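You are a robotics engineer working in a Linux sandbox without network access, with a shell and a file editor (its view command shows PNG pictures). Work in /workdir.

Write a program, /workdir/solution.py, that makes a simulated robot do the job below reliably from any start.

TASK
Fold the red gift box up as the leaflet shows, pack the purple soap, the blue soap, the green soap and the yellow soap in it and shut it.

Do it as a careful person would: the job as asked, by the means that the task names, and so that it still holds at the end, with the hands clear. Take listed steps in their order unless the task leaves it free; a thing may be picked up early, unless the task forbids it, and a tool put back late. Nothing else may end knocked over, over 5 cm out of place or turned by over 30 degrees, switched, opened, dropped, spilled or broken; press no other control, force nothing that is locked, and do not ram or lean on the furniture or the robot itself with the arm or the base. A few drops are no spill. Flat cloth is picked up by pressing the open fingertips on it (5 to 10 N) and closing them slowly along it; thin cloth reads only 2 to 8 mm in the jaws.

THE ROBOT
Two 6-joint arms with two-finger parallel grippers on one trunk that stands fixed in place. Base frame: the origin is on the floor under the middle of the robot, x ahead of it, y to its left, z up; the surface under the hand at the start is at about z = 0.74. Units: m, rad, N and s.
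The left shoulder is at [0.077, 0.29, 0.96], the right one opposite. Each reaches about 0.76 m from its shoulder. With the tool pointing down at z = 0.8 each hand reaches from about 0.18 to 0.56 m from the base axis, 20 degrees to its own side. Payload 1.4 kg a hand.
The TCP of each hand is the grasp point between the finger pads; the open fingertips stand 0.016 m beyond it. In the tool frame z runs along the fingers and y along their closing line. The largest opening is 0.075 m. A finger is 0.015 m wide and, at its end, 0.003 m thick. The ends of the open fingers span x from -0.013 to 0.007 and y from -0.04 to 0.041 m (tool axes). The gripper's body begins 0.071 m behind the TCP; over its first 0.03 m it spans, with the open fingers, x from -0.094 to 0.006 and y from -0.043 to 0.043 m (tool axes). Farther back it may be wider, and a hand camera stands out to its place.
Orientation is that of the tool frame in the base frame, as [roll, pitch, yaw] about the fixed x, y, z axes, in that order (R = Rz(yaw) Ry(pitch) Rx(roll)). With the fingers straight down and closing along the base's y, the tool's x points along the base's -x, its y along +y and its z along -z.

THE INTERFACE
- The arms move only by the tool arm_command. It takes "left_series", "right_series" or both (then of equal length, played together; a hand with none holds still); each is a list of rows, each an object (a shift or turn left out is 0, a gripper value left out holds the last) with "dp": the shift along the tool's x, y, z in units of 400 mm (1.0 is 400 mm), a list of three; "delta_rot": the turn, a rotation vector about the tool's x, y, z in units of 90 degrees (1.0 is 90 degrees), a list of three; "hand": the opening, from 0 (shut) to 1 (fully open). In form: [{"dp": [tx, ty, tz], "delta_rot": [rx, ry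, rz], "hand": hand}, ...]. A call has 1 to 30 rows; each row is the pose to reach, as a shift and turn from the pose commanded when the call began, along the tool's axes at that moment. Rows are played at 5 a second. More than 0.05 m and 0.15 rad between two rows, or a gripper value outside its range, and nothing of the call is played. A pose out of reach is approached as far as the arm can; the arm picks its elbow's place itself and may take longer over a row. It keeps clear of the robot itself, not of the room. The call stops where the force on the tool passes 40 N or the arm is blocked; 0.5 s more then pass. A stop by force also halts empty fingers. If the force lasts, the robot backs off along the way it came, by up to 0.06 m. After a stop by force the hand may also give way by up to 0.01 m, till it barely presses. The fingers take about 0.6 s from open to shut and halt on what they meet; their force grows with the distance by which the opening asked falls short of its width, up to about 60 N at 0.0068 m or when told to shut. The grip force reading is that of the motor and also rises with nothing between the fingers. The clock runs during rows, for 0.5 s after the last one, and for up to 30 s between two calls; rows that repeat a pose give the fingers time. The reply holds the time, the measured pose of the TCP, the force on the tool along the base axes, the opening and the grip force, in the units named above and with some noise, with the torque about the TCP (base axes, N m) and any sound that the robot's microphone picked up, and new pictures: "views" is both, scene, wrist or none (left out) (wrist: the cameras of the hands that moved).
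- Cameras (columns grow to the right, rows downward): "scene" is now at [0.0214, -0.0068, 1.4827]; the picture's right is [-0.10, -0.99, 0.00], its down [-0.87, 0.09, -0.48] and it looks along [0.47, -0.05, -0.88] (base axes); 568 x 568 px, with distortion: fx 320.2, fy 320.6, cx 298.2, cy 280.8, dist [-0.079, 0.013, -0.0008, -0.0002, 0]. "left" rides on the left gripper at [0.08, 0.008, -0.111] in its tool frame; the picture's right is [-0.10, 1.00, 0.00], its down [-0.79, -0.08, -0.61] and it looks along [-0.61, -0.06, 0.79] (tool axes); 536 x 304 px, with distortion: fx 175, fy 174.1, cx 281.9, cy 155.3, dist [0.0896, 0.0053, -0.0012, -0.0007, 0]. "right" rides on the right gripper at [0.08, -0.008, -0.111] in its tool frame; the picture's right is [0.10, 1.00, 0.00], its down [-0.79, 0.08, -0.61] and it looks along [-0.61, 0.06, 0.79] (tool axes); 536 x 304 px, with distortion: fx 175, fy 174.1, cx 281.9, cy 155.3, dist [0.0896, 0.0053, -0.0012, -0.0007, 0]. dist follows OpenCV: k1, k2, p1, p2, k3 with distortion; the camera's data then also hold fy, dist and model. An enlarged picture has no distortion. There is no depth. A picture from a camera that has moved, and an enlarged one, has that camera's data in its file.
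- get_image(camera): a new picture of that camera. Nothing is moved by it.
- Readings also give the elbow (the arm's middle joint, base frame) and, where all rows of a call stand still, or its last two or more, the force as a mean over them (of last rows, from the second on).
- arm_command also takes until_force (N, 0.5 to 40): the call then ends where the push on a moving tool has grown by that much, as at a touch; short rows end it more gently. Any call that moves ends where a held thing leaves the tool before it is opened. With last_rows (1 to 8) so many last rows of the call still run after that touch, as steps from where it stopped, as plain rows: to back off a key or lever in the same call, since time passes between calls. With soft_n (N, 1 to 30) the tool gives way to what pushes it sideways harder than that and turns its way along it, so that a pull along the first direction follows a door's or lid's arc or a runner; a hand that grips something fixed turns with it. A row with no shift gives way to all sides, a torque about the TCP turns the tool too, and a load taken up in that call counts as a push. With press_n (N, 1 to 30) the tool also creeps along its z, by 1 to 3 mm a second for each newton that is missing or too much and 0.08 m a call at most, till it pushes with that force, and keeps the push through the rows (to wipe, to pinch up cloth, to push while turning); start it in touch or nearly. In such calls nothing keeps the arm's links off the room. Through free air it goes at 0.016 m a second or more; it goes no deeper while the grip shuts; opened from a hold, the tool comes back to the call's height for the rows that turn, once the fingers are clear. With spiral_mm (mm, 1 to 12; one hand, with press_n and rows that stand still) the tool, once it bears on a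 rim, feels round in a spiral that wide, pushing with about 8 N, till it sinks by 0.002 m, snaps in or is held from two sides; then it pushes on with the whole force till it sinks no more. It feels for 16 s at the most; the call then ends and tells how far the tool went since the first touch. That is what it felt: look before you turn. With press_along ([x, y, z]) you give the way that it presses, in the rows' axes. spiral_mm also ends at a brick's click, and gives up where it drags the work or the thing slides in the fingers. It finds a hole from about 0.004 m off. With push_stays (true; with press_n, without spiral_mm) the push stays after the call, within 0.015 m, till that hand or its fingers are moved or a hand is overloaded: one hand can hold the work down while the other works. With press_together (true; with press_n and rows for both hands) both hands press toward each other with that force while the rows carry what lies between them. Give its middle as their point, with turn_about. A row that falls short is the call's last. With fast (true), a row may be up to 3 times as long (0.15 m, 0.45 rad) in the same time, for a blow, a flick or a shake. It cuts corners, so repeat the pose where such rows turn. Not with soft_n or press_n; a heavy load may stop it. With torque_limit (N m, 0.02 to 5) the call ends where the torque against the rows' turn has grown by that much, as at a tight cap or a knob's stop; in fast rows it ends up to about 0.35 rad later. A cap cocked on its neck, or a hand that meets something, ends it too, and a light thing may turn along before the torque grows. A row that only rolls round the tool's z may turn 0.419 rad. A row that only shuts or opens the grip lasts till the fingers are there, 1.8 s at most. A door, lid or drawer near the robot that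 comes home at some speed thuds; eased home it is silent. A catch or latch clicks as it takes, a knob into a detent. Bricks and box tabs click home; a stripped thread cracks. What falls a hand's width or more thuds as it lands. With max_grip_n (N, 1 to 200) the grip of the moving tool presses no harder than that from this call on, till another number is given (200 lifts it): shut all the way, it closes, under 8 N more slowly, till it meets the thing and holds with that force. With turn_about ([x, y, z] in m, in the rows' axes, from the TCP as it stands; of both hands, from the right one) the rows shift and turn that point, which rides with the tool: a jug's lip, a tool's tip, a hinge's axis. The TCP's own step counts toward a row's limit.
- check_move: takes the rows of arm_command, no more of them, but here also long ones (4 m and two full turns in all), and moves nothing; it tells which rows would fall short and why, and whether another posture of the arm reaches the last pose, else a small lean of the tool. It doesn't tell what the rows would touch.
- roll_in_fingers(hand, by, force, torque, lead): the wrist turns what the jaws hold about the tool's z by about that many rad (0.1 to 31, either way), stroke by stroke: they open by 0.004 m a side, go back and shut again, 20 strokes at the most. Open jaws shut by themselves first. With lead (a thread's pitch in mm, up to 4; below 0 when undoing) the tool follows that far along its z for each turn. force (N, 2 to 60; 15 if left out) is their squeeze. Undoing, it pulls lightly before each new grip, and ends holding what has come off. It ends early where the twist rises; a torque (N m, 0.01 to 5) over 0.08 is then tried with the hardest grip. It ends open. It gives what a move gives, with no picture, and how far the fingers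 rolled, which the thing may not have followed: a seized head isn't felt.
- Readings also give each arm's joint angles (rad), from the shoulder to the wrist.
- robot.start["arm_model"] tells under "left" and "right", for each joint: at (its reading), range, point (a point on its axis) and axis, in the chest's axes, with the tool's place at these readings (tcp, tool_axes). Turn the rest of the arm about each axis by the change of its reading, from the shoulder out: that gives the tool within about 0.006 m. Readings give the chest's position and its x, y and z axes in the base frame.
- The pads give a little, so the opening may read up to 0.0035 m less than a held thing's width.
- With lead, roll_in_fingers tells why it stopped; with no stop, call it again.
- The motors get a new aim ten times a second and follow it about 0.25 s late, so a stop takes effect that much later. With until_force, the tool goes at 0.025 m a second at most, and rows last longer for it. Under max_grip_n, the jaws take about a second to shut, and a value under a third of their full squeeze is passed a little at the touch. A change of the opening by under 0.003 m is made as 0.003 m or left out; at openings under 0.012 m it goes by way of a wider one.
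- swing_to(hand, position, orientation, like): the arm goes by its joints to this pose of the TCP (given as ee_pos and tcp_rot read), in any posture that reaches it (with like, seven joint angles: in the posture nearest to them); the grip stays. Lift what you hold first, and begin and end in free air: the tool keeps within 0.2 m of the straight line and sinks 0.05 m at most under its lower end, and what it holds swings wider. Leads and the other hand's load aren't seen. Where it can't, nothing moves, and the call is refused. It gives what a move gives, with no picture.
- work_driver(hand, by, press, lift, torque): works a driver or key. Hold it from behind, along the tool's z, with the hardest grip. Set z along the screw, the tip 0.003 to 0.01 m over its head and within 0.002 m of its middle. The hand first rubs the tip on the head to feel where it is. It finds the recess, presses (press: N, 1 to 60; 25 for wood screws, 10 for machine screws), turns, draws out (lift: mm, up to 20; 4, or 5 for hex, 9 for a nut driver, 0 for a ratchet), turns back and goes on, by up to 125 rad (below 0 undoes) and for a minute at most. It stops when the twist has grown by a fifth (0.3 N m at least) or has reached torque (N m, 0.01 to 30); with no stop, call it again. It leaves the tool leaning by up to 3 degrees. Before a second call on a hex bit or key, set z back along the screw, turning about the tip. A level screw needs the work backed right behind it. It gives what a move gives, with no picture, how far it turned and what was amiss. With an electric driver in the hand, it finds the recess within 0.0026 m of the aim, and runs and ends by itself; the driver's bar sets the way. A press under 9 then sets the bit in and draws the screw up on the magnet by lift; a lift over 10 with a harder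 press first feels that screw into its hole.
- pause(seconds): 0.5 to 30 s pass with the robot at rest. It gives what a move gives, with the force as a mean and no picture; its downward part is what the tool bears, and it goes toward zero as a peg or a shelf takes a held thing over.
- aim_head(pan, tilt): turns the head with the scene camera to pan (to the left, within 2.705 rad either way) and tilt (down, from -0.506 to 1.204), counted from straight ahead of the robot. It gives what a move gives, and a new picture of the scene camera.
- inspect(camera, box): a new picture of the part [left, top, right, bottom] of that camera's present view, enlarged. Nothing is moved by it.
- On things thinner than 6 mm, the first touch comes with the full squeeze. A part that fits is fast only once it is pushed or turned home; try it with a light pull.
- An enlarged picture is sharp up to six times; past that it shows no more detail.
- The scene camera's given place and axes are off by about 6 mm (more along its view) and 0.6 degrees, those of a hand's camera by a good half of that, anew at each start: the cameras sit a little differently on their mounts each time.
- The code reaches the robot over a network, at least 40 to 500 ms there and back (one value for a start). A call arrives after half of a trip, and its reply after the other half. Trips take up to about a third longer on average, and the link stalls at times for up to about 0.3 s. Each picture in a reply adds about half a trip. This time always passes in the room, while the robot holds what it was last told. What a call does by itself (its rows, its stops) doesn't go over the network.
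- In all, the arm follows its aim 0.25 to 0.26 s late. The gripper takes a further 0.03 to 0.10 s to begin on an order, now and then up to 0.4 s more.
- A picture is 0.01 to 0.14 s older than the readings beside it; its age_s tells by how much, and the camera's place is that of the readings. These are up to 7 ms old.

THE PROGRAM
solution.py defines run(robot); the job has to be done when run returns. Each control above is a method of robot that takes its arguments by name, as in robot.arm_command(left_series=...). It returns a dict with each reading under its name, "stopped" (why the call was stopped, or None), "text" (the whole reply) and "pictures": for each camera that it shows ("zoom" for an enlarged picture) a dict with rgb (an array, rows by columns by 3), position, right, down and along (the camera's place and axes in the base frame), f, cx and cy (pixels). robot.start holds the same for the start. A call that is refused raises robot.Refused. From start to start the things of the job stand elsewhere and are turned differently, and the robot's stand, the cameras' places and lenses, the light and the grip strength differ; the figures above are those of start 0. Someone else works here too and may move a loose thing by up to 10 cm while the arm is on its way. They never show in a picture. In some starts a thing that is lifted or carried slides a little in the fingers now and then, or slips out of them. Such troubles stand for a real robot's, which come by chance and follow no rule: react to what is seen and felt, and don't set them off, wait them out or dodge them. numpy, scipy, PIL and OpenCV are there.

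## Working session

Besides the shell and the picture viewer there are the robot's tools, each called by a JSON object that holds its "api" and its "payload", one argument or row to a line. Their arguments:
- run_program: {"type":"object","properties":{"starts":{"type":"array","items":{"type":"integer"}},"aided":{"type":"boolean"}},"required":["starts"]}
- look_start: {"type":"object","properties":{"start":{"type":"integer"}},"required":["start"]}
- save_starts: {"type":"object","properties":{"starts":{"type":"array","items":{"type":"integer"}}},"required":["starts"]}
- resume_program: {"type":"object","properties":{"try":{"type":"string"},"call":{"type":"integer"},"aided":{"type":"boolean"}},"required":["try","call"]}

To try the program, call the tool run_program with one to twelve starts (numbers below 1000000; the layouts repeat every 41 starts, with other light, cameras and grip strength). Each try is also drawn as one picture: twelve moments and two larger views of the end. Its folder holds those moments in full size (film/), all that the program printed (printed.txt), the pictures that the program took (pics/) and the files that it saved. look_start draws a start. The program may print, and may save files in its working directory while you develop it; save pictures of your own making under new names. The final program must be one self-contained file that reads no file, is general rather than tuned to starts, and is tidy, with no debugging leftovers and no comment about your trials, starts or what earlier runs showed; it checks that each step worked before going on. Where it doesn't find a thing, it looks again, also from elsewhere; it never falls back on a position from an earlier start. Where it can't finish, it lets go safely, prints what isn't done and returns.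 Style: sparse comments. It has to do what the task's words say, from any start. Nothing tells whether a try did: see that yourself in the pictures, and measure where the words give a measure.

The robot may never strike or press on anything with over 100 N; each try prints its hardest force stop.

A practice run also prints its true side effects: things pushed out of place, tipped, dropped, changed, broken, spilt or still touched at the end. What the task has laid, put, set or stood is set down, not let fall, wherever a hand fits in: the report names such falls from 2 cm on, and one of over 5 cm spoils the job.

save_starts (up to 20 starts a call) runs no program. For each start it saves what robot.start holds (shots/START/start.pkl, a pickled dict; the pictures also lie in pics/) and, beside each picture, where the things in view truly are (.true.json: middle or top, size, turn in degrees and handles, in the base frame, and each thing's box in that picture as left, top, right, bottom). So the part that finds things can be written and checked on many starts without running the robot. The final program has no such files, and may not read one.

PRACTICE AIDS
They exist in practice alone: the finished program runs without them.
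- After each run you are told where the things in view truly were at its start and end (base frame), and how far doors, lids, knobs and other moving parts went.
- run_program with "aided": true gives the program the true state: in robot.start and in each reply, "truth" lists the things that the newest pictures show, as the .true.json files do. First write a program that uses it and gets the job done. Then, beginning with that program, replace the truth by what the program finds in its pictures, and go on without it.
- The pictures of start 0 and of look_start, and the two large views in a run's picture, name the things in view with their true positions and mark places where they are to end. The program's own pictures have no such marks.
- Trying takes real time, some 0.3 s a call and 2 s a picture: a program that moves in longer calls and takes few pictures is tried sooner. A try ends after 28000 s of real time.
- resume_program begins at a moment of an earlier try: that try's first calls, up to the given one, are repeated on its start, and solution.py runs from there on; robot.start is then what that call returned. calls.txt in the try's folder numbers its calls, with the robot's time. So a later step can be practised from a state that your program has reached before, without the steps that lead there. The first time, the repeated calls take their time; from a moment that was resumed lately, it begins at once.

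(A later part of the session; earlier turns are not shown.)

```bash
cd /workdir && cat src/g_rig.py src/h_strokes.py
```

```text
class Rig:
    """Moves the hands to true poses and keeps them clear of the room."""

    def __init__(self, robot):
        self.robot, self.reply = robot, robot.start
        self.arm = {hand: Arm(hand, robot.start) for hand in SIDE}
        self.asked = {hand: self.arm[hand].read(robot.start) for hand in SIDE}
        self.opening = {hand: robot.start[hand + "_opening"] for hand in SIDE}
        self.room, self.box, self.clicks = Room(), None, 0
        self.eye = camera_pose(robot.start["pictures"]["scene"])
        self.rng = np.random.default_rng(0)

    def call(self, name, **arguments):
        reply = getattr(self.robot, name)(**arguments)
        if "left_ee_pos" in reply:
            self.reply = reply
        self.clicks += str(reply.get("heard", "")).count("click")
        return reply

    def where(self, hand):
        """A load bends the joints further than their readings show."""
        arm = self.arm[hand]
        read = arm.read(self.reply)
        bent = joints(hand, self.asked[hand]) - joints(hand, read)
        return arm.at(arm.solve(arm.true(read)) - UNSEEN_GIVE * bent)

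    def aim(self, hand):
        return self.arm[hand].true(self.asked[hand])

    def posture(self, hand):
        return self.arm[hand].solve(self.where(hand))

    def width(self, hand):
        return self.reply[hand + "_opening"]

    def body(self, hand):
        return spheres(hand, self.posture(hand), self.width(hand))

    def balls(self):
        return np.concatenate([np.c_[self.body(hand), RADII] for hand in SIDE])

    def loaded(self, hand, T, force, torque=(0, 0, 0)):
        """The pose to ask for so that the soft arm, standing at T, exerts this force and torque."""
        q = self.arm[hand].solve(T)
        return self.arm[hand].at(q + give(hand, q, np.concatenate(np.broadcast_arrays(force, torque), -1)))

    def force_for(self, hand, T, shift):
        """The change of force that moves the fingertips so far."""
        return np.linalg.solve((self.loaded(hand, T, 0.1 * np.eye(3)) - self.loaded(hand, T, 0 * UP))[:, :3, 3], 0.1 * shift)

    def rows(self, hand, steps):
        start, out = self.asked[hand] @ inv(TIP), []
        for T, opening in steps:
            step = inv(start) @ T @ inv(TIP)
            out.append({"dp": (step[:3, 3] / 0.4).tolist(), "delta_rot": (rotvec(step) / (np.pi / 2)).tolist(),
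                        "hand": float(np.clip(opening / JAWS, 0, 1))})
        return out

    def play(self, paths, **options):
        """Plays lists of poses, or of (pose, opening), for one hand or both. Tells whether all went through."""
        steps = {hand: [(self.asked[hand], self.opening[hand])] for hand in paths}
        for row in zip(*paths.values()):
            goals = {hand: item if isinstance(item, tuple) else (item, steps[hand][-1][1])
                     for hand, item in zip(paths, row)}
            ways = {hand: gap(steps[hand][-1][0], self.arm[hand].order(T)) for hand, (T, _) in goals.items()}
            n = int(max(max(np.linalg.norm(d[:3]) / 0.046, np.linalg.norm(d[3:]) / 0.145) for d in ways.values())) + 1
            for hand, d in ways.items():
                steps[hand] += [(nudged(steps[hand][-1][0], d * (i + 1) / n), goals[hand][1]) for i in range(n)]
        first, tries = 1, 0
        while first < max(map(len, steps.values())):
            part = {hand: steps[hand][first:first + 30] for hand in paths}
            leads = {hand: between(self.asked[hand], part[hand][0][0], 0.047, 0.147) for hand in paths}
            extra = max(map(len, leads.values())) - 1
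            for hand in paths:
                lead = [leads[hand][min(i, len(leads[hand]) - 1)] for i in range(extra)]
                part[hand] = ([(T, part[hand][0][1]) for T in lead] + part[hand])[:30]
            reply = self.call("arm_command", **{h + "_series": self.rows(h, part[h]) for h in paths}, **options)
            cut = reply["stopped"] or "out of reach" in reply["text"] or "now the measured" in reply["text"]
            for hand in paths:
                self.asked[hand], self.opening[hand] = part[hand][-1]
                if cut:
                    self.asked[hand] = self.arm[hand].read(reply)
            slip = re.search(r"row (\d+) [^\n]*held thing left", reply["text"])
            if slip and tries < 4:
                first, tries = first + max(0, int(slip[1]) - 1 - extra), tries + 1
            elif cut:
                return False
            else:
                first += 30 - extra
        return True

    def move(self, hand, T, opening=None, step=0.04, rest=0, **options):
        opening = self.opening[hand] if opening is None else opening
        path = between(self.aim(hand), T, step, min(step * 5, 0.14)) + [T] * rest
        return self.play({hand: [(T, opening) for T in path]}, **options)

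    def merit(self, hand, poses, opening, box=None, alone=False, without=(), touching=False):
        """Millimetres of room to spare for each pose."""
        q = self.arm[hand].solve(poses)
        merit = leeway(self.arm[hand].asked(q))
        able = merit > 0
        if not able.any():
            return merit
        others = [] if alone else [self.body(OTHER[hand])]
        spare = self.room.clearance(spheres(hand, q[able], opening), box or self.box, others, without, touching)
        merit[able] = np.minimum(merit[able], spare / MM)
        return merit

    def travel(self, hand, T, opening=None, **options):
        opening = self.opening[hand] if opening is None else opening
        arm, other = self.arm[hand], self.body(OTHER[hand])
        widest = max(opening, self.width(hand))
        start, goal = arm.solve(self.aim(hand)), arm.solve(T)

        def spare(q):
            P = spheres(hand, q, widest)
            ahead = dot(P[:, N_HAND + 2] - P[:, -1], unit(P[:, -1] - [0.06, 0.3 * SIDE[hand], 0.96]))
            return np.minimum(self.room.clearance(P, self.box, [other]), ahead - 0.06)

        for margin in (0.02, 0.008, 0.0):
            way = find_way(start, goal, spare, margin, self.rng)
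            if way:
                break
        else:
            raise Failed(f"there is no clear way for the {hand} hand")
        path = []
        for a, b in zip(way, way[1:]):
            poses = arm.at(np.linspace(a, b, 80))
            last = poses[0]
            for this, following in zip(poses, poses[1:]):
                d = gap(last, following)
                if np.linalg.norm(d[:3]) > 0.045 or np.linalg.norm(d[3:]) > 0.14:
                    path.append(this)
                    last = this
            path.append(poses[-1])
        return self.play({hand: [(T, opening) for T in path]}, **options)

    def stand_aside(self, *hands):
        """Takes the hands where they hide least of the work from the head's camera."""
        sights = np.concatenate([self.box.corners()] + [np.tile(T[:3, 3], (5, 1)) for T in self.room.soaps.values()])
        for hand in hands or sorted(SIDE, key=lambda hand: -self.where(hand)[2, 3]):
            way, reach, z = every(np.arange(-10, 100, 15) * DEG, (0.16, 0.22, 0.28), (0.95, 1.02, 1.09))
            out = np.c_[np.cos(way), SIDE[hand] * np.sin(way), 0 * way]
            poses = pose([0.06, 0.3 * SIDE[hand], 0] + out * reach[:, None] + UP * z[:, None], frame(-UP, -out))
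            q = self.arm[hand].solve(poses)
            hides = [hidden(self.eye[:3, 3], sights, np.c_[P, RADII + 0.03], False).mean() for P in spheres(hand, q, JAWS)]
            value = np.minimum(self.merit(hand, poses, JAWS), 30) - 100 * np.array(hides) - 9 * (np.abs(way) < 0.3)
            best = np.argmax(value - 4 * np.abs(q - self.posture(hand)).max(1))
            if np.abs(q[best] - self.posture(hand)).max() > 0.1:
                self.travel(hand, poses[best])

    def back_off(self, *hands):
        """Lets go and lifts the hands straight up from wherever they have got to."""
        for hand in hands:
            T = self.where(hand)
            opening = min(JAWS, self.width(hand) + 0.012) if self.width(hand) > 0.002 else 0
            self.play({hand: [(T, opening)] * 3 + [shifted(backed(T, d), 2 * d * UP) for d in (0.005, 0.012, 0.02)]},
                      max_grip_n=200)
# Strokes are laid out for a box at HOME, each for many ways of holding the hand at once.
LEVEL, EVERY_WAY = EX + EY, EX + EY + UP


class Path:
    def __init__(self, liking, line=0):
        self.liking, self.line = liking, line + 0 * liking
        self.poses, self.loads, self.openings, self.boxes = [], [], [], []
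        self.marks, self.steered, self.beginnings = {}, {}, [1]

    def add(self, T, opening, box, force=(0, 0, 0), at=None, mark=None, times=1, steer=None):
        """A pose, with the force that the hand is to exert there at the given point.
        Along the axes given by steer, the force is then adjusted till the hand is there."""
        tip = T[:, :3, 3]
        force = force + 0 * tip
        self.poses += [T] * times
        self.loads += [np.c_[force, np.cross((tip if at is None else at) - tip, force)]] * times
        self.openings += [opening] * times
        self.boxes += [box] * times
        if mark:
            self.marks[len(self.poses)] = mark
        if steer is not None:
            self.steered[len(self.poses)] = steer

    def finish(self, moving, most, rng, allowed=True):
        """Drops the ways in which the hand would run into the table or the box."""
        self.poses, self.loads = np.stack(self.poses, 1), np.stack(self.loads, 1)
        self.openings = np.array(self.openings)
        self.spare = np.where(allowed, 99.0, -1.0) + 0 * self.liking
        for i in spaced(len(self.boxes), 12):
            left = self.spare > 0
            P = hand_spheres(self.poses[left, i], self.openings[i])
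            spare = off_things(P, [TOP] + self.boxes[i].blocks(moving), True) / MM
            self.spare[left] = np.minimum(self.spare[left], spare * 3)
        keep = rng.permutation(np.flatnonzero(self.spare > 0))[:most]
        for name in ("poses", "loads", "spare", "liking", "line"):
            setattr(self, name, getattr(self, name)[keep])
        self.keys = key_steps(self.poses[:20], self.loads[:20]) if len(keep) else []
        return self


def spaced(n, most):
    return np.unique(np.linspace(0, n - 1, most).round().astype(int))


def key_steps(poses, loads):
    """The few steps that differ most from each other."""
    look = np.concatenate([poses[..., :3, 3], poses[..., :3, 2] * 0.2, poses[..., :3, 0] * 0.1, loads[..., :3] * 0.003], -1)
    unlike = np.linalg.norm(look[:, :, None] - look[:, None], axis=-1).mean(0)
    keys = list(np.unravel_index(np.argmax(unlike), unlike.shape))
    while len(keys) < 6 and unlike[keys].min(0).max() > 0.025:
        keys.append(np.argmax(unlike[keys].min(0)))
    return keys


class Job:
    """What one hand does to some panels while the other holds the box, and how they should stand after it."""

    def __init__(self, work, helper, moving, after):
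        self.work, self.helper, self.moving, self.after = work, helper, moving, after
        self.keys = np.union1d(work.keys, helper.keys).astype(int)
        self.corners = np.concatenate([work.boxes[i].corners() for i in spaced(len(work.boxes), 8)])


def leaning(rng, count, most):
    way, yaw = rng.uniform(0, 2 * np.pi, (2, count))
    lean = most * DEG * np.sqrt(rng.uniform(0, 1, count))
    return frame(np.c_[np.sin(lean) * np.cos(way), np.sin(lean) * np.sin(way), -np.cos(lean)],
                 np.c_[np.cos(yaw), np.sin(yaw), 0 * yaw])


def lean_of(R):
    return np.arccos(np.clip(-R[..., 2, 2], -1, 1)) / DEG


def astride(out, lean, tilt, flip):
    """A hand whose jaws close across a crease: its axes, the way to its outer finger, the way down its pads
    and the offset from the lowest corner of the fingertips to their middle."""
    lean = (lean + 0 * tilt)[:, None] * DEG
    down, across = -(UP * np.cos(lean) + out * np.sin(lean)), out * np.cos(lean) - UP * np.sin(lean)
    R = frame(down, flip[:, None] * np.cross(UP, out)) @ turn(tilt[:, None] * DEG * EY)
    return R, across, down, -down * 0.007 * np.abs(np.sin(tilt * DEG))[:, None]


def finger_edges():
    up = np.arange(0, 67, 3.0)
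    thick = np.interp(up, [0, 15, 30, 48, 66], [3, 6, 12, 20, 27])
    straight, slanted = 7 + up / 33, -7 - np.interp(up, [0, 15, 30, 66], [0, 14, 29, 62])
    return MM * np.concatenate([np.c_[x, y * thick, -up] for x, y in ((straight, 0), (straight, 1), (slanted, 0), (slanted, 0.8))])


ONE_FINGER = finger_edges()
SHUT_FINGERS = np.r_[ONE_FINGER, ONE_FINGER * [1, -1, 1]]


def against(box, name, T, points):
    """Brings the hand along the panel's normal until it touches the outer face. Returns poses and contacts."""
    F, (middle, half) = box.frames[name], EXTENT[name]
    local = inv(F) @ T
    P = points @ np.swapaxes(local[:, :3, :3], 1, 2) + local[:, None, :3, 3]
    height = np.where((np.abs(P[..., :2] - middle[:2, 3]) < half[:2]).all(-1), P[..., 2], P[..., 2] - 0.03)
    contact = P[np.arange(len(P)), np.argmax(height, 1)]
    depth = contact[:, 2:] + HALF_CARD
    return shifted(T, -depth * F[:3, 2]), apply(F, contact - depth * UP)


def pin(work, low, high, press, rng, across=EX):
    """Shut fingertips that hold the card on the table against the other hand's push."""
    R = leaning(rng, 1600, 55)
    spot = np.c_[rng.uniform(low, high, (len(R), 2)) * MM, np.full(len(R), TABLE + 2 * HALF_CARD)]
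    T = pose(spot + UP * (np.abs(R[:, 2, :2]) @ [0.007, 0.003])[:, None], R)
    path = Path(-lean_of(R) / 20, spot @ across)
    pushes = work.loads[:, :, :3].mean(0) * [1, 1, 0]
    for i, (box, push) in enumerate(zip(work.boxes, pushes)):
        early = min(i, 1.7 * (len(pushes) - 1 - i))
        height, force = np.interp(early, [0, 1, 2, 3], [0.04, 0.012, 0.003, 0]), np.interp(early, [2, 3, 5], [0, 5, press])
        path.add(shifted(T, height * UP), 0, box, -force * UP - push * max(0, 1 - 6 / (np.linalg.norm(push) + 1e-6)))
    return path.finish((), 450, rng)


TILTS = (-40, -30, -20, -10, 0, 10, 20, 30, 40)


def lever(box, names, length, passes, grip, moment, leans, alongs, rng, finish=5):
    """The outer pad, pressed against a panel's free edge, lifts it by friction and folds it over."""
    name, out = names[-1], np.cross(box.frames[names[0]][:3, 1], UP)
    flip, which, tilt, along = every((1, -1), range(len(leans)), TILTS, alongs)
    first, last = np.array(leans, float)[which.astype(int)].T
    edge_on_panel = MM * np.c_[length + 0 * along, along, -1.5 + 0 * along]
    line = apply(box.frames[name], edge_on_panel) @ np.cross(UP, out)
    path = Path(-np.abs(first - 10) / 6 - np.abs(tilt) / 14 - np.abs(along - np.mean(alongs)) / 40, line)
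    for angles in passes:
        start, top = sum(angles[0]), max(sum(angles[-1]), 100)
        squeeze, steps = grip if start < 30 else 2, []
        for state in angles:
            X, angle = box.but(zip(names, state)), sum(state)
            F = X.frames[name]
            R, across, down, rise = astride(out, first + (last - first) * max(0, angle - 60) / (top - 60), tilt, flip)
            opening = np.interp(angle, [30, 80], [0.05, 0.03])
            edge = apply(F, edge_on_panel)
            if not steps:
                below = min(0.014, edge[0, 2] - TABLE)
            depth = np.interp(angle - start, [25, 60], [below, 0.012]) if angles is passes[-1] else below
            on_edge = (across @ F[:3, 0] > 0)[:, None]
            tip = edge + depth * np.where(on_edge, down, -F[:3, 0])
            at = np.where(on_edge, edge, tip)
            push = moment(angle) / ((at - F[:3, 3]) @ F[:3, :1]) * min(1, (angle - start) / (14 + 0.5 * start))
            force = push * (F[:3, 2] - np.interp(angle, [125, 145], [0, 0.2]) * F[:3, 0])
            force -= np.interp(angle - start, [20, 60], [squeeze, 1 if angles is passes[-1] else squeeze]) * F[:3, 0]
            steps.append((pose(tip - across * opening / 2 + rise, R), opening, X, force, at))
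        T, opening, X, _, at = steps[0]
        outside, feel = shifted(T, 0.007 * out), 6 * UP * (below < 0.014)
        path.add(shifted(outside, 0.04 * UP + 0.008 * out), opening, X, times=1 if path.poses else 3)
        path.beginnings.append(len(path.poses) - 1)
        path.add(shifted(outside, 0.012 * UP + 0.002 * out), opening, X)
        path.add(shifted(outside, 0.005 * UP), opening, X, steer=LEVEL)
        path.add(shifted(outside, -0.002 * UP), opening, X, -feel, at, "table" if feel.any() else None, 2)
        for down, inward in ((1, 0.5), (1, 1), (1, 1.1), (0.7, 1.1), (0.4, 1.1), (0.1, 1.1)):
            path.add(T, opening, X, -down * feel - inward * squeeze * out, at)
        check = 21 if angles is not passes[-1] else start + 35
        for state, step in zip(angles[1:], steps[1:]):
            if sum(state) < check and start < 30:
                path.add(*step)
            elif angles is passes[-1]:
                path.add(*step, "deepest" if state is angles[-1] else "held" if check else None, steer=EVERY_WAY)
                check = 0
            else:
                path.add(*step, "held" if check else None, steer=UP if check else None)
                check = 0
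        for T, opening, X, _, _ in steps[::-1][:finish if angles is passes[-1] else 2]:
            path.add(T, opening, X)
    path.add(shifted(T, 0.025 * UP + 0.008 * out), opening, X)
    path.add(shifted(T, 0.045 * UP + 0.012 * out), opening, X, times=3)
    return path.finish(names, 250, rng)


def rising(start, goal):
    early = [start + a for a in (0, 2, 5, 9, 15, 21, 28, 35) if start + a < goal and (start < 30 or a % 15 == 0)]
    return [(a,) for a in early + [a for a in (55, 70, 85, 100, 114, 127, 138, 149, 162) if early[-1] + 5 < a < goal - 5] + [goal]]


def single_passes(angle, goal):
    """The pad can't get far with a flat panel, but that then stands open enough for a second pass."""
    return [rising(0, 32), rising(7, goal)] if angle < 5 else [rising(angle, goal)]


def fold_side(box, name, rng, goal=157):
    work = lever(box, [name], 48.2, single_passes(box.angles[name], goal), 13, lambda a: np.interp(a, [130, 160], [0.3, 0.42]),
                 ((15, 0), (8, 0), (4, -10)), (-35, 0, 35), rng, 7)
    across = box.frames[name][:3, 1]
    return Job(work, pin(work, (-40, -55), (40, 55), 20, rng, across), [name], {name: 86})


def fold_wing(box, name, rng):
    s = np.sign(FLAT[name][1, 1])
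    work = lever(box, [name], 40, single_passes(box.angles[name], 172), 14, lambda a: np.interp(a, [130, 170], [0.25, 0.4]),
                 ((15, 0), (8, 0), (4, -10)), (-8 * s, 14 * s, 36 * s), rng, 7)
    across = box.frames[name][:3, 1]
    return Job(work, pin(work, (-65, 190), (65, 275), 20, rng, across), [name], {name: 96})


def fold_flap(box, name, rng):
    work = lever(box, [name], 38.8, single_passes(box.angles[name], 122), 14, lambda a: np.interp(a, [60, 110], [0.25, 0.15]),
                 ((15, 0), (8, 0), (4, -10)), (-30, 0, 30), rng, 4)
    return Job(work, pin(work, (-50, 145), (50, 240), 20, rng, -EX), [name], {name: 68})


def raise_front(box, name, rng):
    names = ["front", "rim", "inner"]
    way = np.array([(0, 0, 0), (1, 1, 1), (2, 2, 2), (4, 4, 4), (8, 8, 7), (12, 13, 10), (18, 20, 12), (27, 26, 12),
                    (40, 32, 11), (55, 36, 10), (70, 38, 10), (82, 38, 10)], float)
    now = np.array([box.angles[n] for n in names])
    fade = np.linspace(1, 0, len(way))[:, None]
    passes = [way[:6], way + fade * 2] if now.sum() < 5 else [way + fade * now]
    work = lever(box, names, 44.6, passes, 8, lambda a: 0.14, ((15, 0), (8, 0), (8, -15)), (-18, 0, 18), rng, 4)
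    return Job(work, pin(work, (-42, -10), (42, 70), 22, rng), names, {"front": 40, "rim": 15, "inner": 2})


def roll_front(box, name, rng):
    """The inner finger rolls the wall's top over the ears; then both fingers take the double wall."""
    names = ["front", "rim", "inner"]
    flip, lean, tilt, along = every((1, -1), (-8, 0, 10), TILTS, (-25, 0, 25))
    path = Path(-np.abs(lean) / 8 - np.abs(tilt) / 12 - np.abs(along) / 25)
    front, rim, inner = (box.angles[n] for n in names)
    way = [(front, rim, inner, 60, 0), ((front + 88) / 2, rim + 4, inner + 2, 60, 1), (89, max(rim + 8, 25), 7, 60, 2),
           (90, max(rim + 8, 50), 12, 60, 4), (90, 72, 14, 60, 5), (90, 88, 16, 54, 6), (90, 90, 32, 45, 6),
           (90, 90, 48, 35, 6), (90, 90, 62, 26, 0), (90, 90, 76, 17, 0)]
    for *state, opening, push in way:
        X, opening = box.but(zip(names, state)), opening * MM
        F = X.frames["inner"]
        R, across, _, rise = astride(-EY, lean * np.interp(sum(state[1:]), [90, 160], [1, 0]), tilt, flip)
        T = pose(apply(F, MM * np.c_[34 + 0 * along, along, 0 * along]) + across * opening / 2 + rise, R)
        inward = np.c_[np.ones(len(R)), -np.sign(dot(R[..., 1], across)), np.ones(len(R))]
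        T, at = against(X, "inner", T, (ONE_FINGER + EY * opening / 2) * inward[:, None])
        if not path.poses:
            path.add(shifted(T, 0.04 * UP - 0.02 * EY), opening, X, times=3)
            path.add(shifted(T, -0.015 * EY), opening, X)
        path.add(T, opening, X, push * F[:3, 2], at, "rolled" if opening < 0.02 else None)
    X = box.but(zip(names, (90, 90, 90)))
    T = pose(X.point(0, -83.2, 21) + along[:, None] * MM * F[:3, 1] + rise, R)
    path.add(T, 0, X, times=7)
    for depth, press in ((0.002, 4), (0.005, 8), (0.008, 10), (0.009, 10)):
        path.add(shifted(T, -depth * UP), 0, X, -press * UP, mark="latch" if depth > 0.008 else None)
    for height in (-0.005, -0.005, -0.005, 0.02, 0.05, 0.05, 0.05):
        path.add(shifted(T, height * UP), 0.03, X)
    work = path.finish(names + ["front ear+", "front ear-"], 250, rng)
    helper = pin(work, (-65, 10), (65, 70), 20, rng, 0 * EX)
    return Job(work, helper, names, {"front": 89.4, "rim": 85, "inner": 94, "front ear+": 90, "front ear-": 90,
                                     "side+": 89, "side-": 89})


def fold_ear(box, name, rng):
    """Shut fingers sweep an ear round. Until the sides are locked they must touch it low down."""
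    front = name.startswith("front")
    goal, height = (145, -0.01) if front else (176, 0.004)
    first = leaning(rng, 12000 if front else 900, 50)
    swing = rng.normal(0, [0.2, 0.2, 0.7], (len(first), 3)) * (rng.uniform(size=(len(first), 1)) < 0.7)
    path, low = Path(-np.linalg.norm(swing, axis=1)), True
    start = box.angles[name]
    steps = []
    for share in np.linspace(0, 1, 15):
        angle = start + (goal - start) * share
        X = box.but({name: angle})
        F = X.frames[name]
        R = turn(swing * (share - 0.5)) @ first
        T, at = against(X, name, pose(apply(F, [0.044, height * np.sign(F[2, 1]), 0]), R), SHUT_FINGERS)
        push = np.interp(angle, [130, 175], [1.6, 3]) * min(1, (angle - start) / 20)
        steps.append((T, 0, X, push * F[:3, 2], at))
        low = low & ((at - F[:3, 3]) @ F[:3, 0] > 0.028) & ((at[:, 2] < TABLE + 0.03) | (not front) | (angle > 50))
    path.liking -= lean_of(first) / 25 + (at[:, 2] - TABLE) * (70 if front else 0)
    outside = shifted(steps[0][0], -0.009 * box.frames[name][:3, 2])
    for up in (0.05, 0.03, 0.012, 0, 0):
        path.add(shifted(outside, up * UP), 0, box)
    for i, step in enumerate(steps):
        path.add(*step, "deepest" if step is steps[-1] else None, steer=LEVEL if i > 6 and i % 2 == 0 else None)
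    for (T, _, X, _, _), up in zip(steps[-2::-1], (0, 0, 0, 0.005, 0.02, 0.05)):
        path.add(shifted(T, up * UP), 0, X, times=3 if up == 0.05 else 1)
    work = path.finish([name], 250, rng, low)
    return Job(work, pin(work, (-65, -60), (65, 60), 12, rng, 0 * EX), [name], {name: 77 if front else 96})


def raise_back(box, name, rng):
    """The outer pad lifts the lid by its flap and swings it up, and the back wall with it."""
    names = ["back", "lid", "flap"]
    flip, first, tilt, along = every((1, -1), (32, 24), TILTS, (-30, 0, 30))
    path = Path((first - 32) / 4 - np.abs(tilt) / 14 - np.abs(along) / 30, -along * MM)
    back, lid = box.angles["back"], box.angles["lid"]
    start, steps = back + lid, []
    for gain in [g for g in (0, 4, 10, 18, 27, 36, 46, 57, 68, 79, 90, 100, 110, 118) if g == 0 or start + g <= 118]:
        X = box.but({"back": back + 0.57 * gain, "lid": lid + 0.43 * gain})
        F, angle = X.frames["lid"], start + gain
        R, across, down, rise = astride(EY, first + np.interp(angle, [60, 110], [0, -6]), tilt, flip)
        edge = apply(F, MM * np.c_[164.5 + 0 * along, along, -1.5 + 0 * along])
        depth = max(np.interp(angle, [30, 68], [0, 0.025]), min(0.02, 0.2 * np.sin(start * DEG)))
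        on_edge = (across @ F[:3, 0] > 0)[:, None]
        tip = edge + depth * np.where(on_edge, down, -F[:3, 0])
        force = 1.4 * min(1, gain / 14) * F[:3, 2] - np.interp(angle, [30, 60], [5, 0]) * F[:3, 0]
        steps.append((pose(tip - across * 0.036 + rise, R), 0.072, X, force, np.where(on_edge, edge, tip)))
        if gain == 0:
            slide = down
    T, opening, X, force, at = steps[0]
    for up in (0.06, 0.03, 0.012, 0.004):
        path.add(shifted(T, 0.008 * EY - up * slide), opening, X)
    feel = 4 * UP * (start < 5)
    path.add(shifted(T, 0.007 * EY - 0.002 * UP), opening, X, -feel, at, "table" if feel.any() else None, 2)
    for share in (0.5, 1.1):
        path.add(T, opening, X, share * force - feel, at)
    for step in steps[1:]:
        path.add(*step)
    for T, opening, X, _, _ in [s for s in steps[::-1] if s[2].angles["back"] + s[2].angles["lid"] > 52]:
        path.add(T, opening, X)
    path.add(shifted(T, 0.025 * EY + 0.02 * UP), opening, X)
    path.add(shifted(T, 0.035 * EY + 0.06 * UP), opening, X, times=2)
    work = path.finish(names, 250, rng)
    return Job(work, pin(work, (-50, -55), (50, 40), 14, rng, -EX), names, {"back": 32, "lid": 28})


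def shut_lid(box, name, rng):
    """One hand stands the back wall up and bears down on the lid with a finger on each.
    The other backs the front wall and then guides the flap in behind it."""
    names = ["back", "lid", "flap"]
    flip, first, tilt, along = every((1, -1), (56, 48), TILTS, (-20, 0, 20))
    work = Path((first - 56) / 4 - np.abs(tilt) / 14 - np.abs(along) / 15)
    back, lid = min(box.angles["back"], 60), min(box.angles["lid"], 50)
    side = MM * np.c_[0 * along, along, 0 * along]

    def fork(back, lid, at, lean, opening, push, hold=0, mark=None, away=0):
        X = box.but({"back": back, "lid": lid})
        F = X.frames["lid"]
        R, across, down, rise = astride(EY, lean, tilt, flip)
        upper = apply(F, side + [at * MM, 0, -0.003])
        T = pose(upper + across * (opening / 2 + 3) * MM + rise + away, R)
        force = push * (F[:3, 2] + 0.3 * F[:3, 0] * (80 < back and at < 62))
        work.add(T, opening * MM, X, force, upper, mark)
        work.loads[-1] = work.loads[-1] + np.c_[-hold * EY + 0 * upper, np.cross(across * opening * MM / 2, -hold * EY)]

    def wrapped(lid, moment, hold, **more):
        below, tips = 0.024, 0.075
        at = np.sqrt(tips ** 2 - (below * np.cos((90 - lid) * DEG)) ** 2) - below * np.sin((90 - lid) * DEG) - 0.003
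        lean = np.arcsin((below + 0.003 + at * np.sin((90 - lid) * DEG)) / tips) / DEG
        fork(90, lid, at / MM, lean, 72, moment / at, hold, **more)

    for away in (0.07 * EY + 0.025 * UP, 0.04 * EY + 0.01 * UP, 0.012 * EY):
        fork(back, lid, 10, first, 0, 0, away=away)
    for share, at, opening in ((0, 10, 0), (0.2, 10, 0), (0.4, 12, 15), (0.6, 15, 35), (0.8, 19, 55), (1, 24, 72)):
        fork(back + (90 - back) * share, lid + (max(lid + 4, 42) - lid) * share, at, first + (48 - first) * share,
             opening, 4.5 * share ** 0.5)
    for lid, at in ((49, 36), (53, 48), (56, 58)):
        fork(90, lid, at, 48, 72, 2.6)
    wrapped(61, 0.15, 1)
    wrapped(66, 0.18, 1.5, mark="ajar")
    backing = len(work.poses)
    for hold in (0, 0, 0, 0, 0, 1, 2, 2):
        wrapped(67, 0.18, hold)
    for lid, moment in ((72, 0.2), (78, 0.25), (84, 0.3), (88, 0.35)):
        wrapped(lid, moment, 2)
    for moment in (0.35, 0.35, 0.45, 0.55, 0.55):
        wrapped(90, moment, 1)
    for away in (0, 0.01 * EY + 0.01 * UP, 0.02 * EY + 0.05 * UP):
        wrapped(90, 0, 0, away=away)

    horn = leaning(rng, 6000, 48)
    P = SHUT_FINGERS @ np.swapaxes(horn, 1, 2)
    P -= P[..., 2].min(1)[:, None, None] * UP
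    lead = [np.where(np.abs(P[..., 2] - z) < 0.004, P[..., 1], -1).max(1) for z in (0.003, 0.02, 0.038)]
    upright = np.all([(-0.2 < slope) & (slope < 0.02) for slope in np.diff(lead, axis=0) / 0.0175], 0)
    horn, lead = horn[upright], lead[0][upright]
    stop = turn([25 * DEG, 0, 0]) @ horn
    helper = Path(-np.abs(np.arcsin(horn[:, 0, 2])) * 4)

    def guide(R, y, z, push=0):
        P = SHUT_FINGERS[SHUT_FINGERS[:, 2] == 0] @ np.swapaxes(R, 1, 2)
        tip = box.point(0, y, z) - np.c_[np.zeros(len(R)), P[..., 1].max(1), P[..., 2].min(1)]
        helper.add(pose(tip, R), 0, work.boxes[len(helper.poses)], push * EY)

    for y, z in ((-115, 50), (-100, 34), (-90, 32)):
        guide(stop, y, z)
    while len(helper.poses) < backing:
        guide(stop, -88.5, 32, -0.8 * work.loads[len(helper.poses)][0, 1])
    guide(stop, -105, 36)
    guide(stop, -120, 54)
    for y, push in ((-122, 0), (-108, 0), (-95, 0), (-84, 1)) + ((-74, 1.5),) * 6:
        guide(horn, y, 53, push)
    for y, z in ((-88, 55), (-108, 60)):
        guide(horn, y, z)
    while len(helper.poses) < len(work.poses):
        guide(horn, -120, 70)
    return Job(work.finish(names, 250, rng), helper.finish(["flap", "lid"], 350, rng), names,
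               {"back": 87.5, "lid": 94, "flap": 86})


STAGES = [(fold_side, ("side+", "side-")), (fold_ear, ("front ear+", "front ear-")), (raise_front, ("front",)),
          (roll_front, ("inner",)), (fold_ear, ("back ear+", "back ear-")), (fold_wing, ("wing+", "wing-")),
          (fold_flap, ("flap",)), (raise_back, ("back",)), (shut_lid, ("lid",))]
```

```bash
cd /workdir && cat src/i_plan.py src/j_eyes.py src/k_fold.py src/m_main.py
```

```text
AMPLE, GOOD = 15, 5
BULK = np.r_[N_FINGERS - 4, N_FINGERS + np.array([1, 7, 9, 10]), N_HAND + np.array([0, 2, 4, 6])]


def loads_at(place, loads):
    return np.concatenate([loads[..., :3] @ place[:3, :3].T, loads[..., 3:] @ place[:3, :3].T], -1)


def in_reach(rig, hand, path, place, steps):
    """The ways of a path that the hand can reach: their numbers, merits, postures and postures to ask for."""
    arm = rig.arm[hand]
    poses = place @ path.poses[:, steps]
    q = arm.solve(poses)
    off_edge = np.where(poses[..., 2, 3] < TABLE + 0.012, rig.room.depth(poses[..., :3, 3]) / MM - 8, 99)
    merit = np.minimum(path.spare, np.minimum(leeway(arm.asked(q)), off_edge).min(1))
    ways = np.flatnonzero(merit > 0)
    q = q[ways]
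    asked = q + give(hand, q, loads_at(place, path.loads[ways][:, steps]))
    return ways, np.minimum(merit[ways], leeway(arm.asked(asked)).min(1)), q, asked


def in_the_clear(rig, hand, path, place, steps, most, soaps, moving=()):
    """The best of those ways, rated also for what the arm might run into, with their spheres."""
    ways, merit, q, asked = in_reach(rig, hand, path, place, steps)
    wrist = links(hand, q)[0] @ np.r_[WRIST, 1]
    near = np.minimum(distances(wrist[..., :3], rig.room.fixtures + ROBOT_BLOCKS).min(1) / MM - 40, merit)
    best = np.argsort(-np.minimum(near, AMPLE) - 0.3 * path.liking[ways])[:most]
    best = best[near[best] > 0]
    ways, merit = ways[best], merit[best]
    true, asked = (spheres(hand, p[best], path.openings[steps]) for p in (q, asked))
    spare = np.minimum.reduce([rig.room.off_fixtures(true), off_itself(true), off_itself(asked) + 0.003])
    if soaps:
        spare = np.minimum(spare, 2 * off_things(true, soaps, False))
    for i, step in enumerate(steps):
        arm = true[:, i, N_HAND:] - place[:3, 3]
        blocks = [TOP] + path.boxes[step].blocks(moving)
        spare[:, i] = np.minimum(spare[:, i], (distances(arm @ place[:3, :3], blocks) - LINK_RADII - 0.008).min(-1))
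    merit = np.minimum(merit, spare.min(1) / MM)
    return tuple(v[merit > 0] for v in (ways, merit, true, asked))


def box_fits(room, corners, place):
    """Millimetres between the box and the fixtures, or by which it is safely on the table."""
    clear = distances(apply(place, corners), room.fixtures + ROBOT_BLOCKS[1:]).min() / MM
    return min(clear, room.depth(place[:3, 3]) / MM - 75)


def best_pair(liking, merit, arms, i, j, rounds):
    """Of the pairs of ways i and j, the best once the room between the arms is counted in."""
    (true_a, asked_a), (true_b, asked_b) = arms
    merit = np.minimum(merit, apart(asked_a[:, :, BULK][i], RADII[BULK], asked_b[:, :, BULK][j], RADII[BULK]).min(1) / MM - 11)
    order = np.argsort(-(merit + liking))
    order, best = order[merit[order] > 0], (-9, 0)
    for k in np.array_split(order[:20 * rounds], rounds):
        if not len(k) or merit[k[0]] + liking[k[0]] < best[0] + 1:
            break
        for P, Q, margin in ((true_a, true_b, 8), (asked_a, asked_b, 5)):
            merit[k] = np.minimum(merit[k], apart(P[i[k]], RADII, Q[j[k]], RADII).min(1) / MM - margin)
        best = max(best, max(zip(np.where(merit[k] > 0, merit[k] + liking[k], -9), k)))
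    return best


def best_way(rig, job, place, soaps=(), thorough=False):
    """Score, working hand, and the numbers of its way and of the helper's."""
    best = (-9, None, 0, 0)
    limit = min(AMPLE, box_fits(rig.room, job.corners, place))
    steps = np.union1d(spaced(len(job.work.boxes), 24), job.keys) if thorough else job.keys
    care = 3 if thorough else 1
    for hand in SIDE if limit > 0 else ():
        a, merit_a, *arm_a = in_the_clear(rig, hand, job.work, place, steps, 30 * care, soaps, job.moving)
        if not len(a) or (np.minimum(merit_a, limit) + job.work.liking[a]).max() < best[0]:
            continue
        b, merit_b, *arm_b = in_the_clear(rig, OTHER[hand], job.helper, place, steps, 80 * care, soaps)
        i, j = np.nonzero(np.abs(job.work.line[a, None] - job.helper.line[b]) < 0.025)
        liking = job.work.liking[a[i]] + job.helper.liking[b[j]]
        merit = np.minimum(np.minimum(merit_a[i], merit_b[j]), limit)
        keep = np.argsort(-(merit + liking))[:900 * care]
        i, j = i[keep], j[keep]
        score, k = best_pair(liking[keep], merit[keep], (arm_a, arm_b), i, j, 4 * care ** 2)
        if score > best[0]:
            best = (score, hand, a[i[k]], b[j[k]])
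    return best


def places_around(room, box, turnable):
    """Places for the box on a grid over the table, and what it costs to get there."""
    start = apply(inv(room.edge), box.T[:3, 3])
    square = np.arctan2(-room.edge[1, 0], -room.edge[0, 0])
    square += np.pi * (abs(wrap(box.yaw - square)) > np.pi / 2)
    yaws = square + np.arange(-45, 46, 11.25) * DEG if turnable else [box.yaw]
    depth, along, yaw = every(np.arange(0.095, 0.31, 0.025), start[1] + np.arange(-8, 9) * 0.045, yaws)
    places = pose(apply(room.edge, np.c_[depth, along, 0 * depth]) * [1, 1, 0], turn(yaw[:, None] * UP))
    cost = np.hypot(depth - start[0], along - start[1]) / 0.06 + np.abs(wrap(yaw - box.yaw)) / 0.5
    near = np.linalg.norm(places[:, :2, 3] - [0.25, 0], axis=1) < 0.48
    return places[near], cost[near]


def find_place(rig, jobs, box, soaps=(), allowed=None):
    """The place that suits the next job, and as many as can be of those after it."""
    places, cost = places_around(rig.room, box, can_turn(box))
    value = np.full(len(places), -99.0)
    for k in np.argsort(cost):
        if cost[k] > 10 + 3 * min(len(jobs) - 1, 3) - value.max():
            break
        if allowed and not allowed(places[k]):
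            continue
        score = best_way(rig, jobs[0], places[k], soaps)[0]
        value[k] = min(score, 10) - cost[k] - 20 * (score < 0)
        for job in jobs[1:4] if score > 4 and value[k] + 9 > value.max() else ():
            if best_way(rig, job, places[k], soaps)[0] < GOOD + 1:
                break
            value[k] += 3
    best = (-99, None)
    for k in np.argsort(-value)[:12]:
        if value[k] < max(best[0], -25):
            break
        quick, sure = (min(best_way(rig, jobs[0], places[k], soaps, thorough)[0], 10) for thorough in (False, True))
        if sure > 0 and value[k] + sure - quick > best[0]:
            best = (value[k] + sure - quick, places[k])
    return best[1]


def can_turn(box):
    return max(box.angles["side+"], box.angles["side-"]) > 55
def picture_of(rig, camera):
    return rig.call("get_image", camera=camera)["pictures"][camera]


def hand_view(rig, hand):
    arm = rig.arm[hand]
    return View(picture_of(rig, hand), arm.camera(arm.read(rig.reply)), rig.white[hand])


def viewpoints(rig, hand, count):
    """Postures as unlike each other as can be from which the hand's camera sees much of the blank."""
    arm, view = rig.arm[hand], View(rig.robot.start["pictures"][hand], None)
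    spots = apply(rig.box.T, MM * rig.rng.uniform([-110, -200, 55], [130, 200, 150], (2500, 3)))
    poses = pose(spots, leaning(rig.rng, len(spots), 50))
    poses, rim = poses[rig.merit(hand, poses, JAWS) > 20], rim_of(rig.box)
    pixels = np.array([view.project(rim, T @ arm.mount) for T in poses])
    share = (view.inside(pixels) & ~((pixels[..., 1] > 130) & (np.abs(pixels[..., 0] - 280) < 140))).mean(1)
    poses = poses[share > min(0.4, 0.7 * share.max())]
    Q = arm.solve(poses)
    chosen = [np.argmin(np.abs(Q - rig.posture(hand)).max(1))]
    while len(chosen) < count:
        chosen.append(np.argmax(np.linalg.norm((Q[:, None] - Q[chosen]) * [2, 2, 1, 1, 1, 0.6], axis=-1).min(1)))
    tour = chosen[:1]
    while len(tour) < len(set(chosen)):
        tour.append(min(set(chosen) - set(tour), key=lambda k: np.abs(Q[k] - Q[tour[-1]]).max()))
    return poses[tour]


def calibrate(rig):
    for hand, arm in rig.arm.items():
        for T in viewpoints(rig, hand, 8):
            rig.travel(hand, T, JAWS)
            seen, _, matched, expected = fit_camera(hand_view(rig, hand), rig.box, rig.balls(), 1 if len(arm.views) < 2 else 0.4)
            if matched > max(50, 0.7 * expected):
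                arm.learn(arm.read(rig.reply), seen)
        rig.stand_aside(hand)


class Stroke:
    """A job as it is played: the readings tell how far the soft arm lags, and its force is adjusted to that."""

    def __init__(self, rig, job, hand, way, helpers_way):
        self.rig, self.job, self.hand, self.helper = rig, job, hand, OTHER[hand]
        self.poses, self.loads, self.openings = {}, {}, {}
        for who, path, k in ((self.helper, job.helper, helpers_way), (hand, job.work, way)):
            self.poses[who], self.openings[who] = rig.box.place @ path.poses[k], path.openings
            self.loads[who] = loads_at(rig.box.place, path.loads[k])
        self.done, self.extra = 1, np.zeros(3)

    def advance(self, end, hands=SIDE, grip=200):
        """Plays the rows up to this one. Returns what is missing to its place."""
        pushing = self.loads[self.hand].any(1)
        lasting = np.cumprod(~pushing[self.done - 1:end - 1] | pushing[self.done:end])[:, None]
        extra = {self.hand: self.extra * lasting, self.helper: -self.extra * lasting * LEVEL * pushing[self.done:end, None]}
        rows = {}
        for who in hands:
            poses, loads, openings = (v[who][self.done:end] for v in (self.poses, self.loads, self.openings))
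            rows[who] = list(zip(self.rig.loaded(who, poses, loads[:, :3] + extra[who], loads[:, 3:]), openings))
        if not self.rig.play(rows, max_grip_n=grip):
            raise Stopped
        self.done, self.extra = end, self.extra * lasting[-1]
        return (self.poses[self.hand][end - 1] - self.rig.where(self.hand))[:3, 3]

    def steer(self, miss, tolerance):
        end, axes = self.done, self.job.work.steered[self.done]
        for attempt in range(4):
            self.extra += 0.8 * self.rig.force_for(self.hand, self.poses[self.hand][end - 1], miss * axes)
            self.extra *= 12 / max(12, np.linalg.norm(self.extra))
            if np.linalg.norm(miss * axes) < tolerance or attempt == 3:
                return
            self.done -= 1
            miss = self.advance(end)

    def play(self):
        work, slips = self.job.work, 0
        while self.done < len(work.boxes):
            end = min(stop for stop in (*work.marks, *work.steered, len(work.boxes)) if stop > self.done)
            mark = work.marks.get(end)
            miss = self.advance(end, [self.hand], 9) if mark == "latch" else self.advance(end)
            if mark == "table":
                self.poses[self.hand] = shifted(self.poses[self.hand], -np.clip(miss[2] + 0.002, -0.008, 0.008) * UP)
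                self.extra *= 0
            if mark == "held" and np.linalg.norm(miss[:2]) > 0.025:
                slips += 1
                if slips == 4:
                    raise Stopped
                self.rig.play({self.hand: [shifted(self.rig.where(self.hand), 0.02 * UP)]})
                self.done, self.extra = max(row for row in work.beginnings if row < end), np.zeros(3)
            elif end in work.steered:
                self.steer(miss, 0.002 if mark == "deepest" else 0.006)


def perform(rig, job, hand, way, helpers_way):
    """Plays a job with both hands, unless the box has moved by the time they are ready."""
    stroke = Stroke(rig, job, hand, way, helpers_way)
    for who in (OTHER[hand], hand):
        if not rig.travel(who, stroke.poses[who][0], stroke.openings[who][0]):
            return rig.back_off(who)
    if box_still_there(rig, hand):
        try:
            stroke.play()
            rig.box = rig.box.but(job.after)
        except Stopped:
            rig.back_off(hand, OTHER[hand])


def slide(rig, hand, start, shift, press):
    """Shut fingertips press on a flat thing and draw it along the table."""
    drag = 0.4 * press * unit(shift)
    rig.travel(hand, shifted(start, 0.03 * UP), 0)
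    rows = [shifted(start, 0.012 * UP), shifted(start, 0.003 * UP)]
    rows += [rig.loaded(hand, start, -share * press * UP) for share in (0.5, 1, 1)]
    end = shifted(start, shift)
    rows += [rig.loaded(hand, T, drag - press * UP) for T in between(start, end, 0.012) + [end]]
    rows += [rig.loaded(hand, end, -press * UP), end, shifted(end, 0.015 * UP), shifted(end, 0.04 * UP)]
    if not rig.play({hand: rows}):
        rig.back_off(hand)
    rig.stand_aside(hand)


def resting(points, R):
    """Poses in which the lowest corner of the shut fingertips just touches these points."""
    return pose(points + UP * (np.abs(R[:, 2, :2]) @ [0.007, 0.003])[:, None], R)


def drag_blank(rig, goal):
    shift = goal[:3, 3] - rig.box.place[:3, 3]
    spots = rig.rng.uniform(-1, 1, (800, 1)) * 0.04 * unit(shift) + rig.box.point(0, 0, 3)
    poses = resting(spots, leaning(rig.rng, len(spots), 45))
    options = []
    for hand in SIDE:
        merit = np.minimum(*(rig.merit(hand, shifted(poses, d), 0, touching=True) for d in (0 * shift, shift)))
        value = np.minimum(merit, 12) - lean_of(poses) / 8
        options.append((value.max(), hand, np.argmax(value)))
    _, hand, k = max(options)
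    slide(rig, hand, poses[k], shift, 11)
    rig.box = rig.box.but(T=goal @ HOME)


def ways_between(start, goal):
    """Ways for the box to slide: straight, or with the turn made earlier or later."""
    d = gap(start, goal)
    n = int(max(np.linalg.norm(d[:3]) / 0.02, abs(d[5]) / 0.07)) + 4
    t = np.linspace(0, 1, n)
    return [pose(start[:3, 3] + np.outer(shift, d[:3]), turn(np.outer(spin, d[3:])) @ start[:3, :3])
            for shift, spin in ((t, t), (t, t ** 3), (t ** 3, t), (t ** 0.4, t ** 4), (t ** 4, t ** 0.4))]


def rim_of(box):
    return placed(stacked(box), RIM_PANEL, RIM_POINTS)[::3]


def way_for_box(room, box, goal, soaps):
    """The clearest of those ways and its clearance."""
    rim = rim_of(box.but(T=HOME))
    blocks = room.fixtures + ROBOT_BLOCKS[1:] + list(soaps)
    ways = ways_between(box.place, goal)
    spare = [min(0.015, distances(np.array([apply(T, rim) for T in way[1:]]), blocks).min()) for way in ways]
    return ways[np.argmax(spare)], max(spare)


def wall_grips(box):
    """Ways to take the box at HOME by an upright wall."""
    grips, likings = [], []
    flip, tilt, along = every((1, -1), TILTS, (-0.04, 0, 0.04))
    for name in ("side+", "side-", "front") if box.angles["inner"] > 70 else ("side+", "side-"):
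        if 55 < box.angles[name] < 110:
            F = box.but(T=HOME).frames[name]
            R = frame(-F[:3, 0], flip[:, None] * F[:3, 1]) @ turn(tilt[:, None] * DEG * EY)
            height = 0.027 + 0.007 * np.abs(np.sin(tilt * DEG))
            grips.append(pose(apply(F, np.c_[height, along, 0 * along + 0.0034 * (name == "front")]), R))
            likings.append(-np.abs(tilt) / 15 - np.abs(along) * 20)
    return np.concatenate(grips), np.concatenate(likings)


def tow_box(rig, goal):
    """Takes the box by a wall and slides it as far toward the goal as one hand can."""
    way = way_for_box(rig.room, rig.box, goal, rig.room.soap_blocks())[0]
    grips, liking = wall_grips(rig.box)
    options = []
    for hand in SIDE:
        merit = rig.merit(hand, shifted(way[0] @ grips, 0.04 * UP), 0.03)
        for n, place in enumerate(way):
            box = rig.box.but(T=place @ HOME)
            merit = np.minimum(merit, rig.merit(hand, place @ grips, 0.025, box, touching=True) + 3)
            value = np.where(merit > 2, np.minimum(merit, 10) + liking + 40 * n / len(way), -99)
            options.append((value.max(), hand, np.argmax(value), n))
    value, hand, k, n = max(options)
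    if value < -90 or n < 1:
        raise Failed("no hand can move the box")
    first, last = way[0] @ grips[k], way[n] @ grips[k]
    rig.travel(hand, shifted(first, 0.04 * UP), 0.025)
    if box_still_there(rig, hand):
        rows = [shifted(first, 0.02 * UP), first, first] + [(first, 0)] * 3 + list(way[1:n + 1] @ grips[k])
        rows += [last] * 2 + [(last, 0.022)] * 3 + [shifted(last, 0.02 * UP), shifted(last, 0.045 * UP)]
        if not rig.play({hand: rows}):
            rig.back_off(hand)
        rig.box = rig.box.but(T=way[n] @ HOME)
    rig.stand_aside(hand)


def move_box(rig, goal):
    for _ in range(4):
        d = gap(rig.box.place, goal)
        if np.linalg.norm(d[:2]) < 0.006 and (abs(d[5]) < 2.5 * DEG or not can_turn(rig.box)):
            return
        (tow_box if can_turn(rig.box) else drag_blank)(rig, goal)
        see_box(rig)


def nominal_jobs():
    box, jobs = Box(HOME), {}
    for make, names in STAGES:
        for name in names:
            jobs[name] = make(box, name, np.random.default_rng(0))
            box = box.but(jobs[name].after)
    return jobs


def plan_places(rig, jobs):
    """Goes through all jobs in thought, as if the soaps were not there. Gives each job's place
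    and the points that the box and the fingers will pass."""
    box, places, passed, names = rig.box, {}, [], list(jobs)
    while names:
        pair = [name for name in names[:2] if name[:-1] == names[0][:-1]]
        ways = {name: best_way(rig, jobs[name], box.place, thorough=True) for name in pair}
        name = next((name for name in pair if ways[name][0] >= GOOD), None)
        if name is None:
            name = names[0]
            place = find_place(rig, [jobs[name] for name in names], box)
            if place is None:
                raise Failed(f"there is no place on the table where the {name} can be folded")
            passed += [apply(T, rim_of(box.but(T=HOME))) for T in way_for_box(rig.room, box, place, ())[0]]
            box = box.but(T=place @ HOME)
            ways[name] = best_way(rig, jobs[name], place, thorough=True)
        job, (_, _, way, helpers_way) = jobs[name], ways[name]
        for path, k in ((job.work, way), (job.helper, helpers_way)):
            P = hand_spheres(box.place @ path.poses[k], path.openings).reshape(-1, 3)
            passed.append(P[P[:, 2] < TABLE + 0.04])
        passed.append(rim_of(box))
        places[name], box = box.place, box.but(job.after)
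        names.remove(name)
    passed = np.concatenate(passed)
    return places, passed[passed[:, 2] < TABLE + 0.04]
ENOUGH = {"side": 80, "front ear": 68, "front": 22, "back ear": 89, "wing": 88, "flap": 52}
MAKERS = {name: make for make, names in STAGES for name in names}


def folded(rig, name, tries):
    angles = rig.box.angles
    if name == "inner":
        return rig.clicks >= 2 and angles["rim"] + angles["inner"] > 160
    if name == "back":
        return angles["back"] > 22
    if name == "lid":
        return angles["back"] > 80 and angles["back"] + angles["lid"] > 173
    return angles[name] >= ENOUGH[name.rstrip("+-")] - 3 * tries


def get_ready(rig, name, jobs, places):
    """Moves the box if the job can't be done well where it is. Returns the job and the way to do it."""
    for attempt in range(4):
        job = MAKERS[name](rig.box.but(T=HOME), name, np.random.default_rng(0))
        soaps = rig.room.soap_blocks([n for n, T in rig.room.soaps.items() if in_tray(rig.box, T)])
        score, *way = best_way(rig, job, rig.box.place, soaps, True)
        if score >= GOOD - 4 * attempt and way[0]:
            return job, way

        def allowed(place):
            return way_for_box(rig.room, rig.box, place, soaps)[1] > 0.003

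        place = places[name]
        if attempt or not allowed(place) or best_way(rig, job, place, soaps, True)[0] < GOOD - 2:
            later = list(jobs)[list(jobs).index(name) + 1:]
            place = find_place(rig, [job] + [jobs[n] for n in later], rig.box, soaps, allowed)
        if place is not None:
            move_box(rig, place)
    raise Failed(f"there is no way to fold the {name}")


def fold(rig, names, jobs, places):
    tries = dict.fromkeys(names, 0)
    for name in names:
        while not folded(rig, name, tries[name]):
            if tries[name] == 4:
                raise Failed(f"the {name} does not stay folded")
            job, way = get_ready(rig, name, jobs, places)
            tries[name] += 1
            perform(rig, job, *way)
            rig.stand_aside()
            see_box(rig, job.moving)


def do_the_job(rig):
    survey(rig)
    calibrate(rig)
    jobs = nominal_jobs()
    places, passed = plan_places(rig, jobs)
    clear_the_table(rig, passed, places["lid"][:3, 3])
    fold(rig, list(places)[:-1], jobs, places)
    get_ready(rig, "lid", jobs, places)
    pack(rig)
    fold(rig, ["lid"], jobs, places)


def run(robot):
    rig = Rig(robot)
    try:
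        do_the_job(rig)
        print("The box is folded, packed and shut.")
    except (Failed, robot.Refused) as trouble:
        print(f"Not done: {trouble}.")
        rig.back_off(*SIDE)
```

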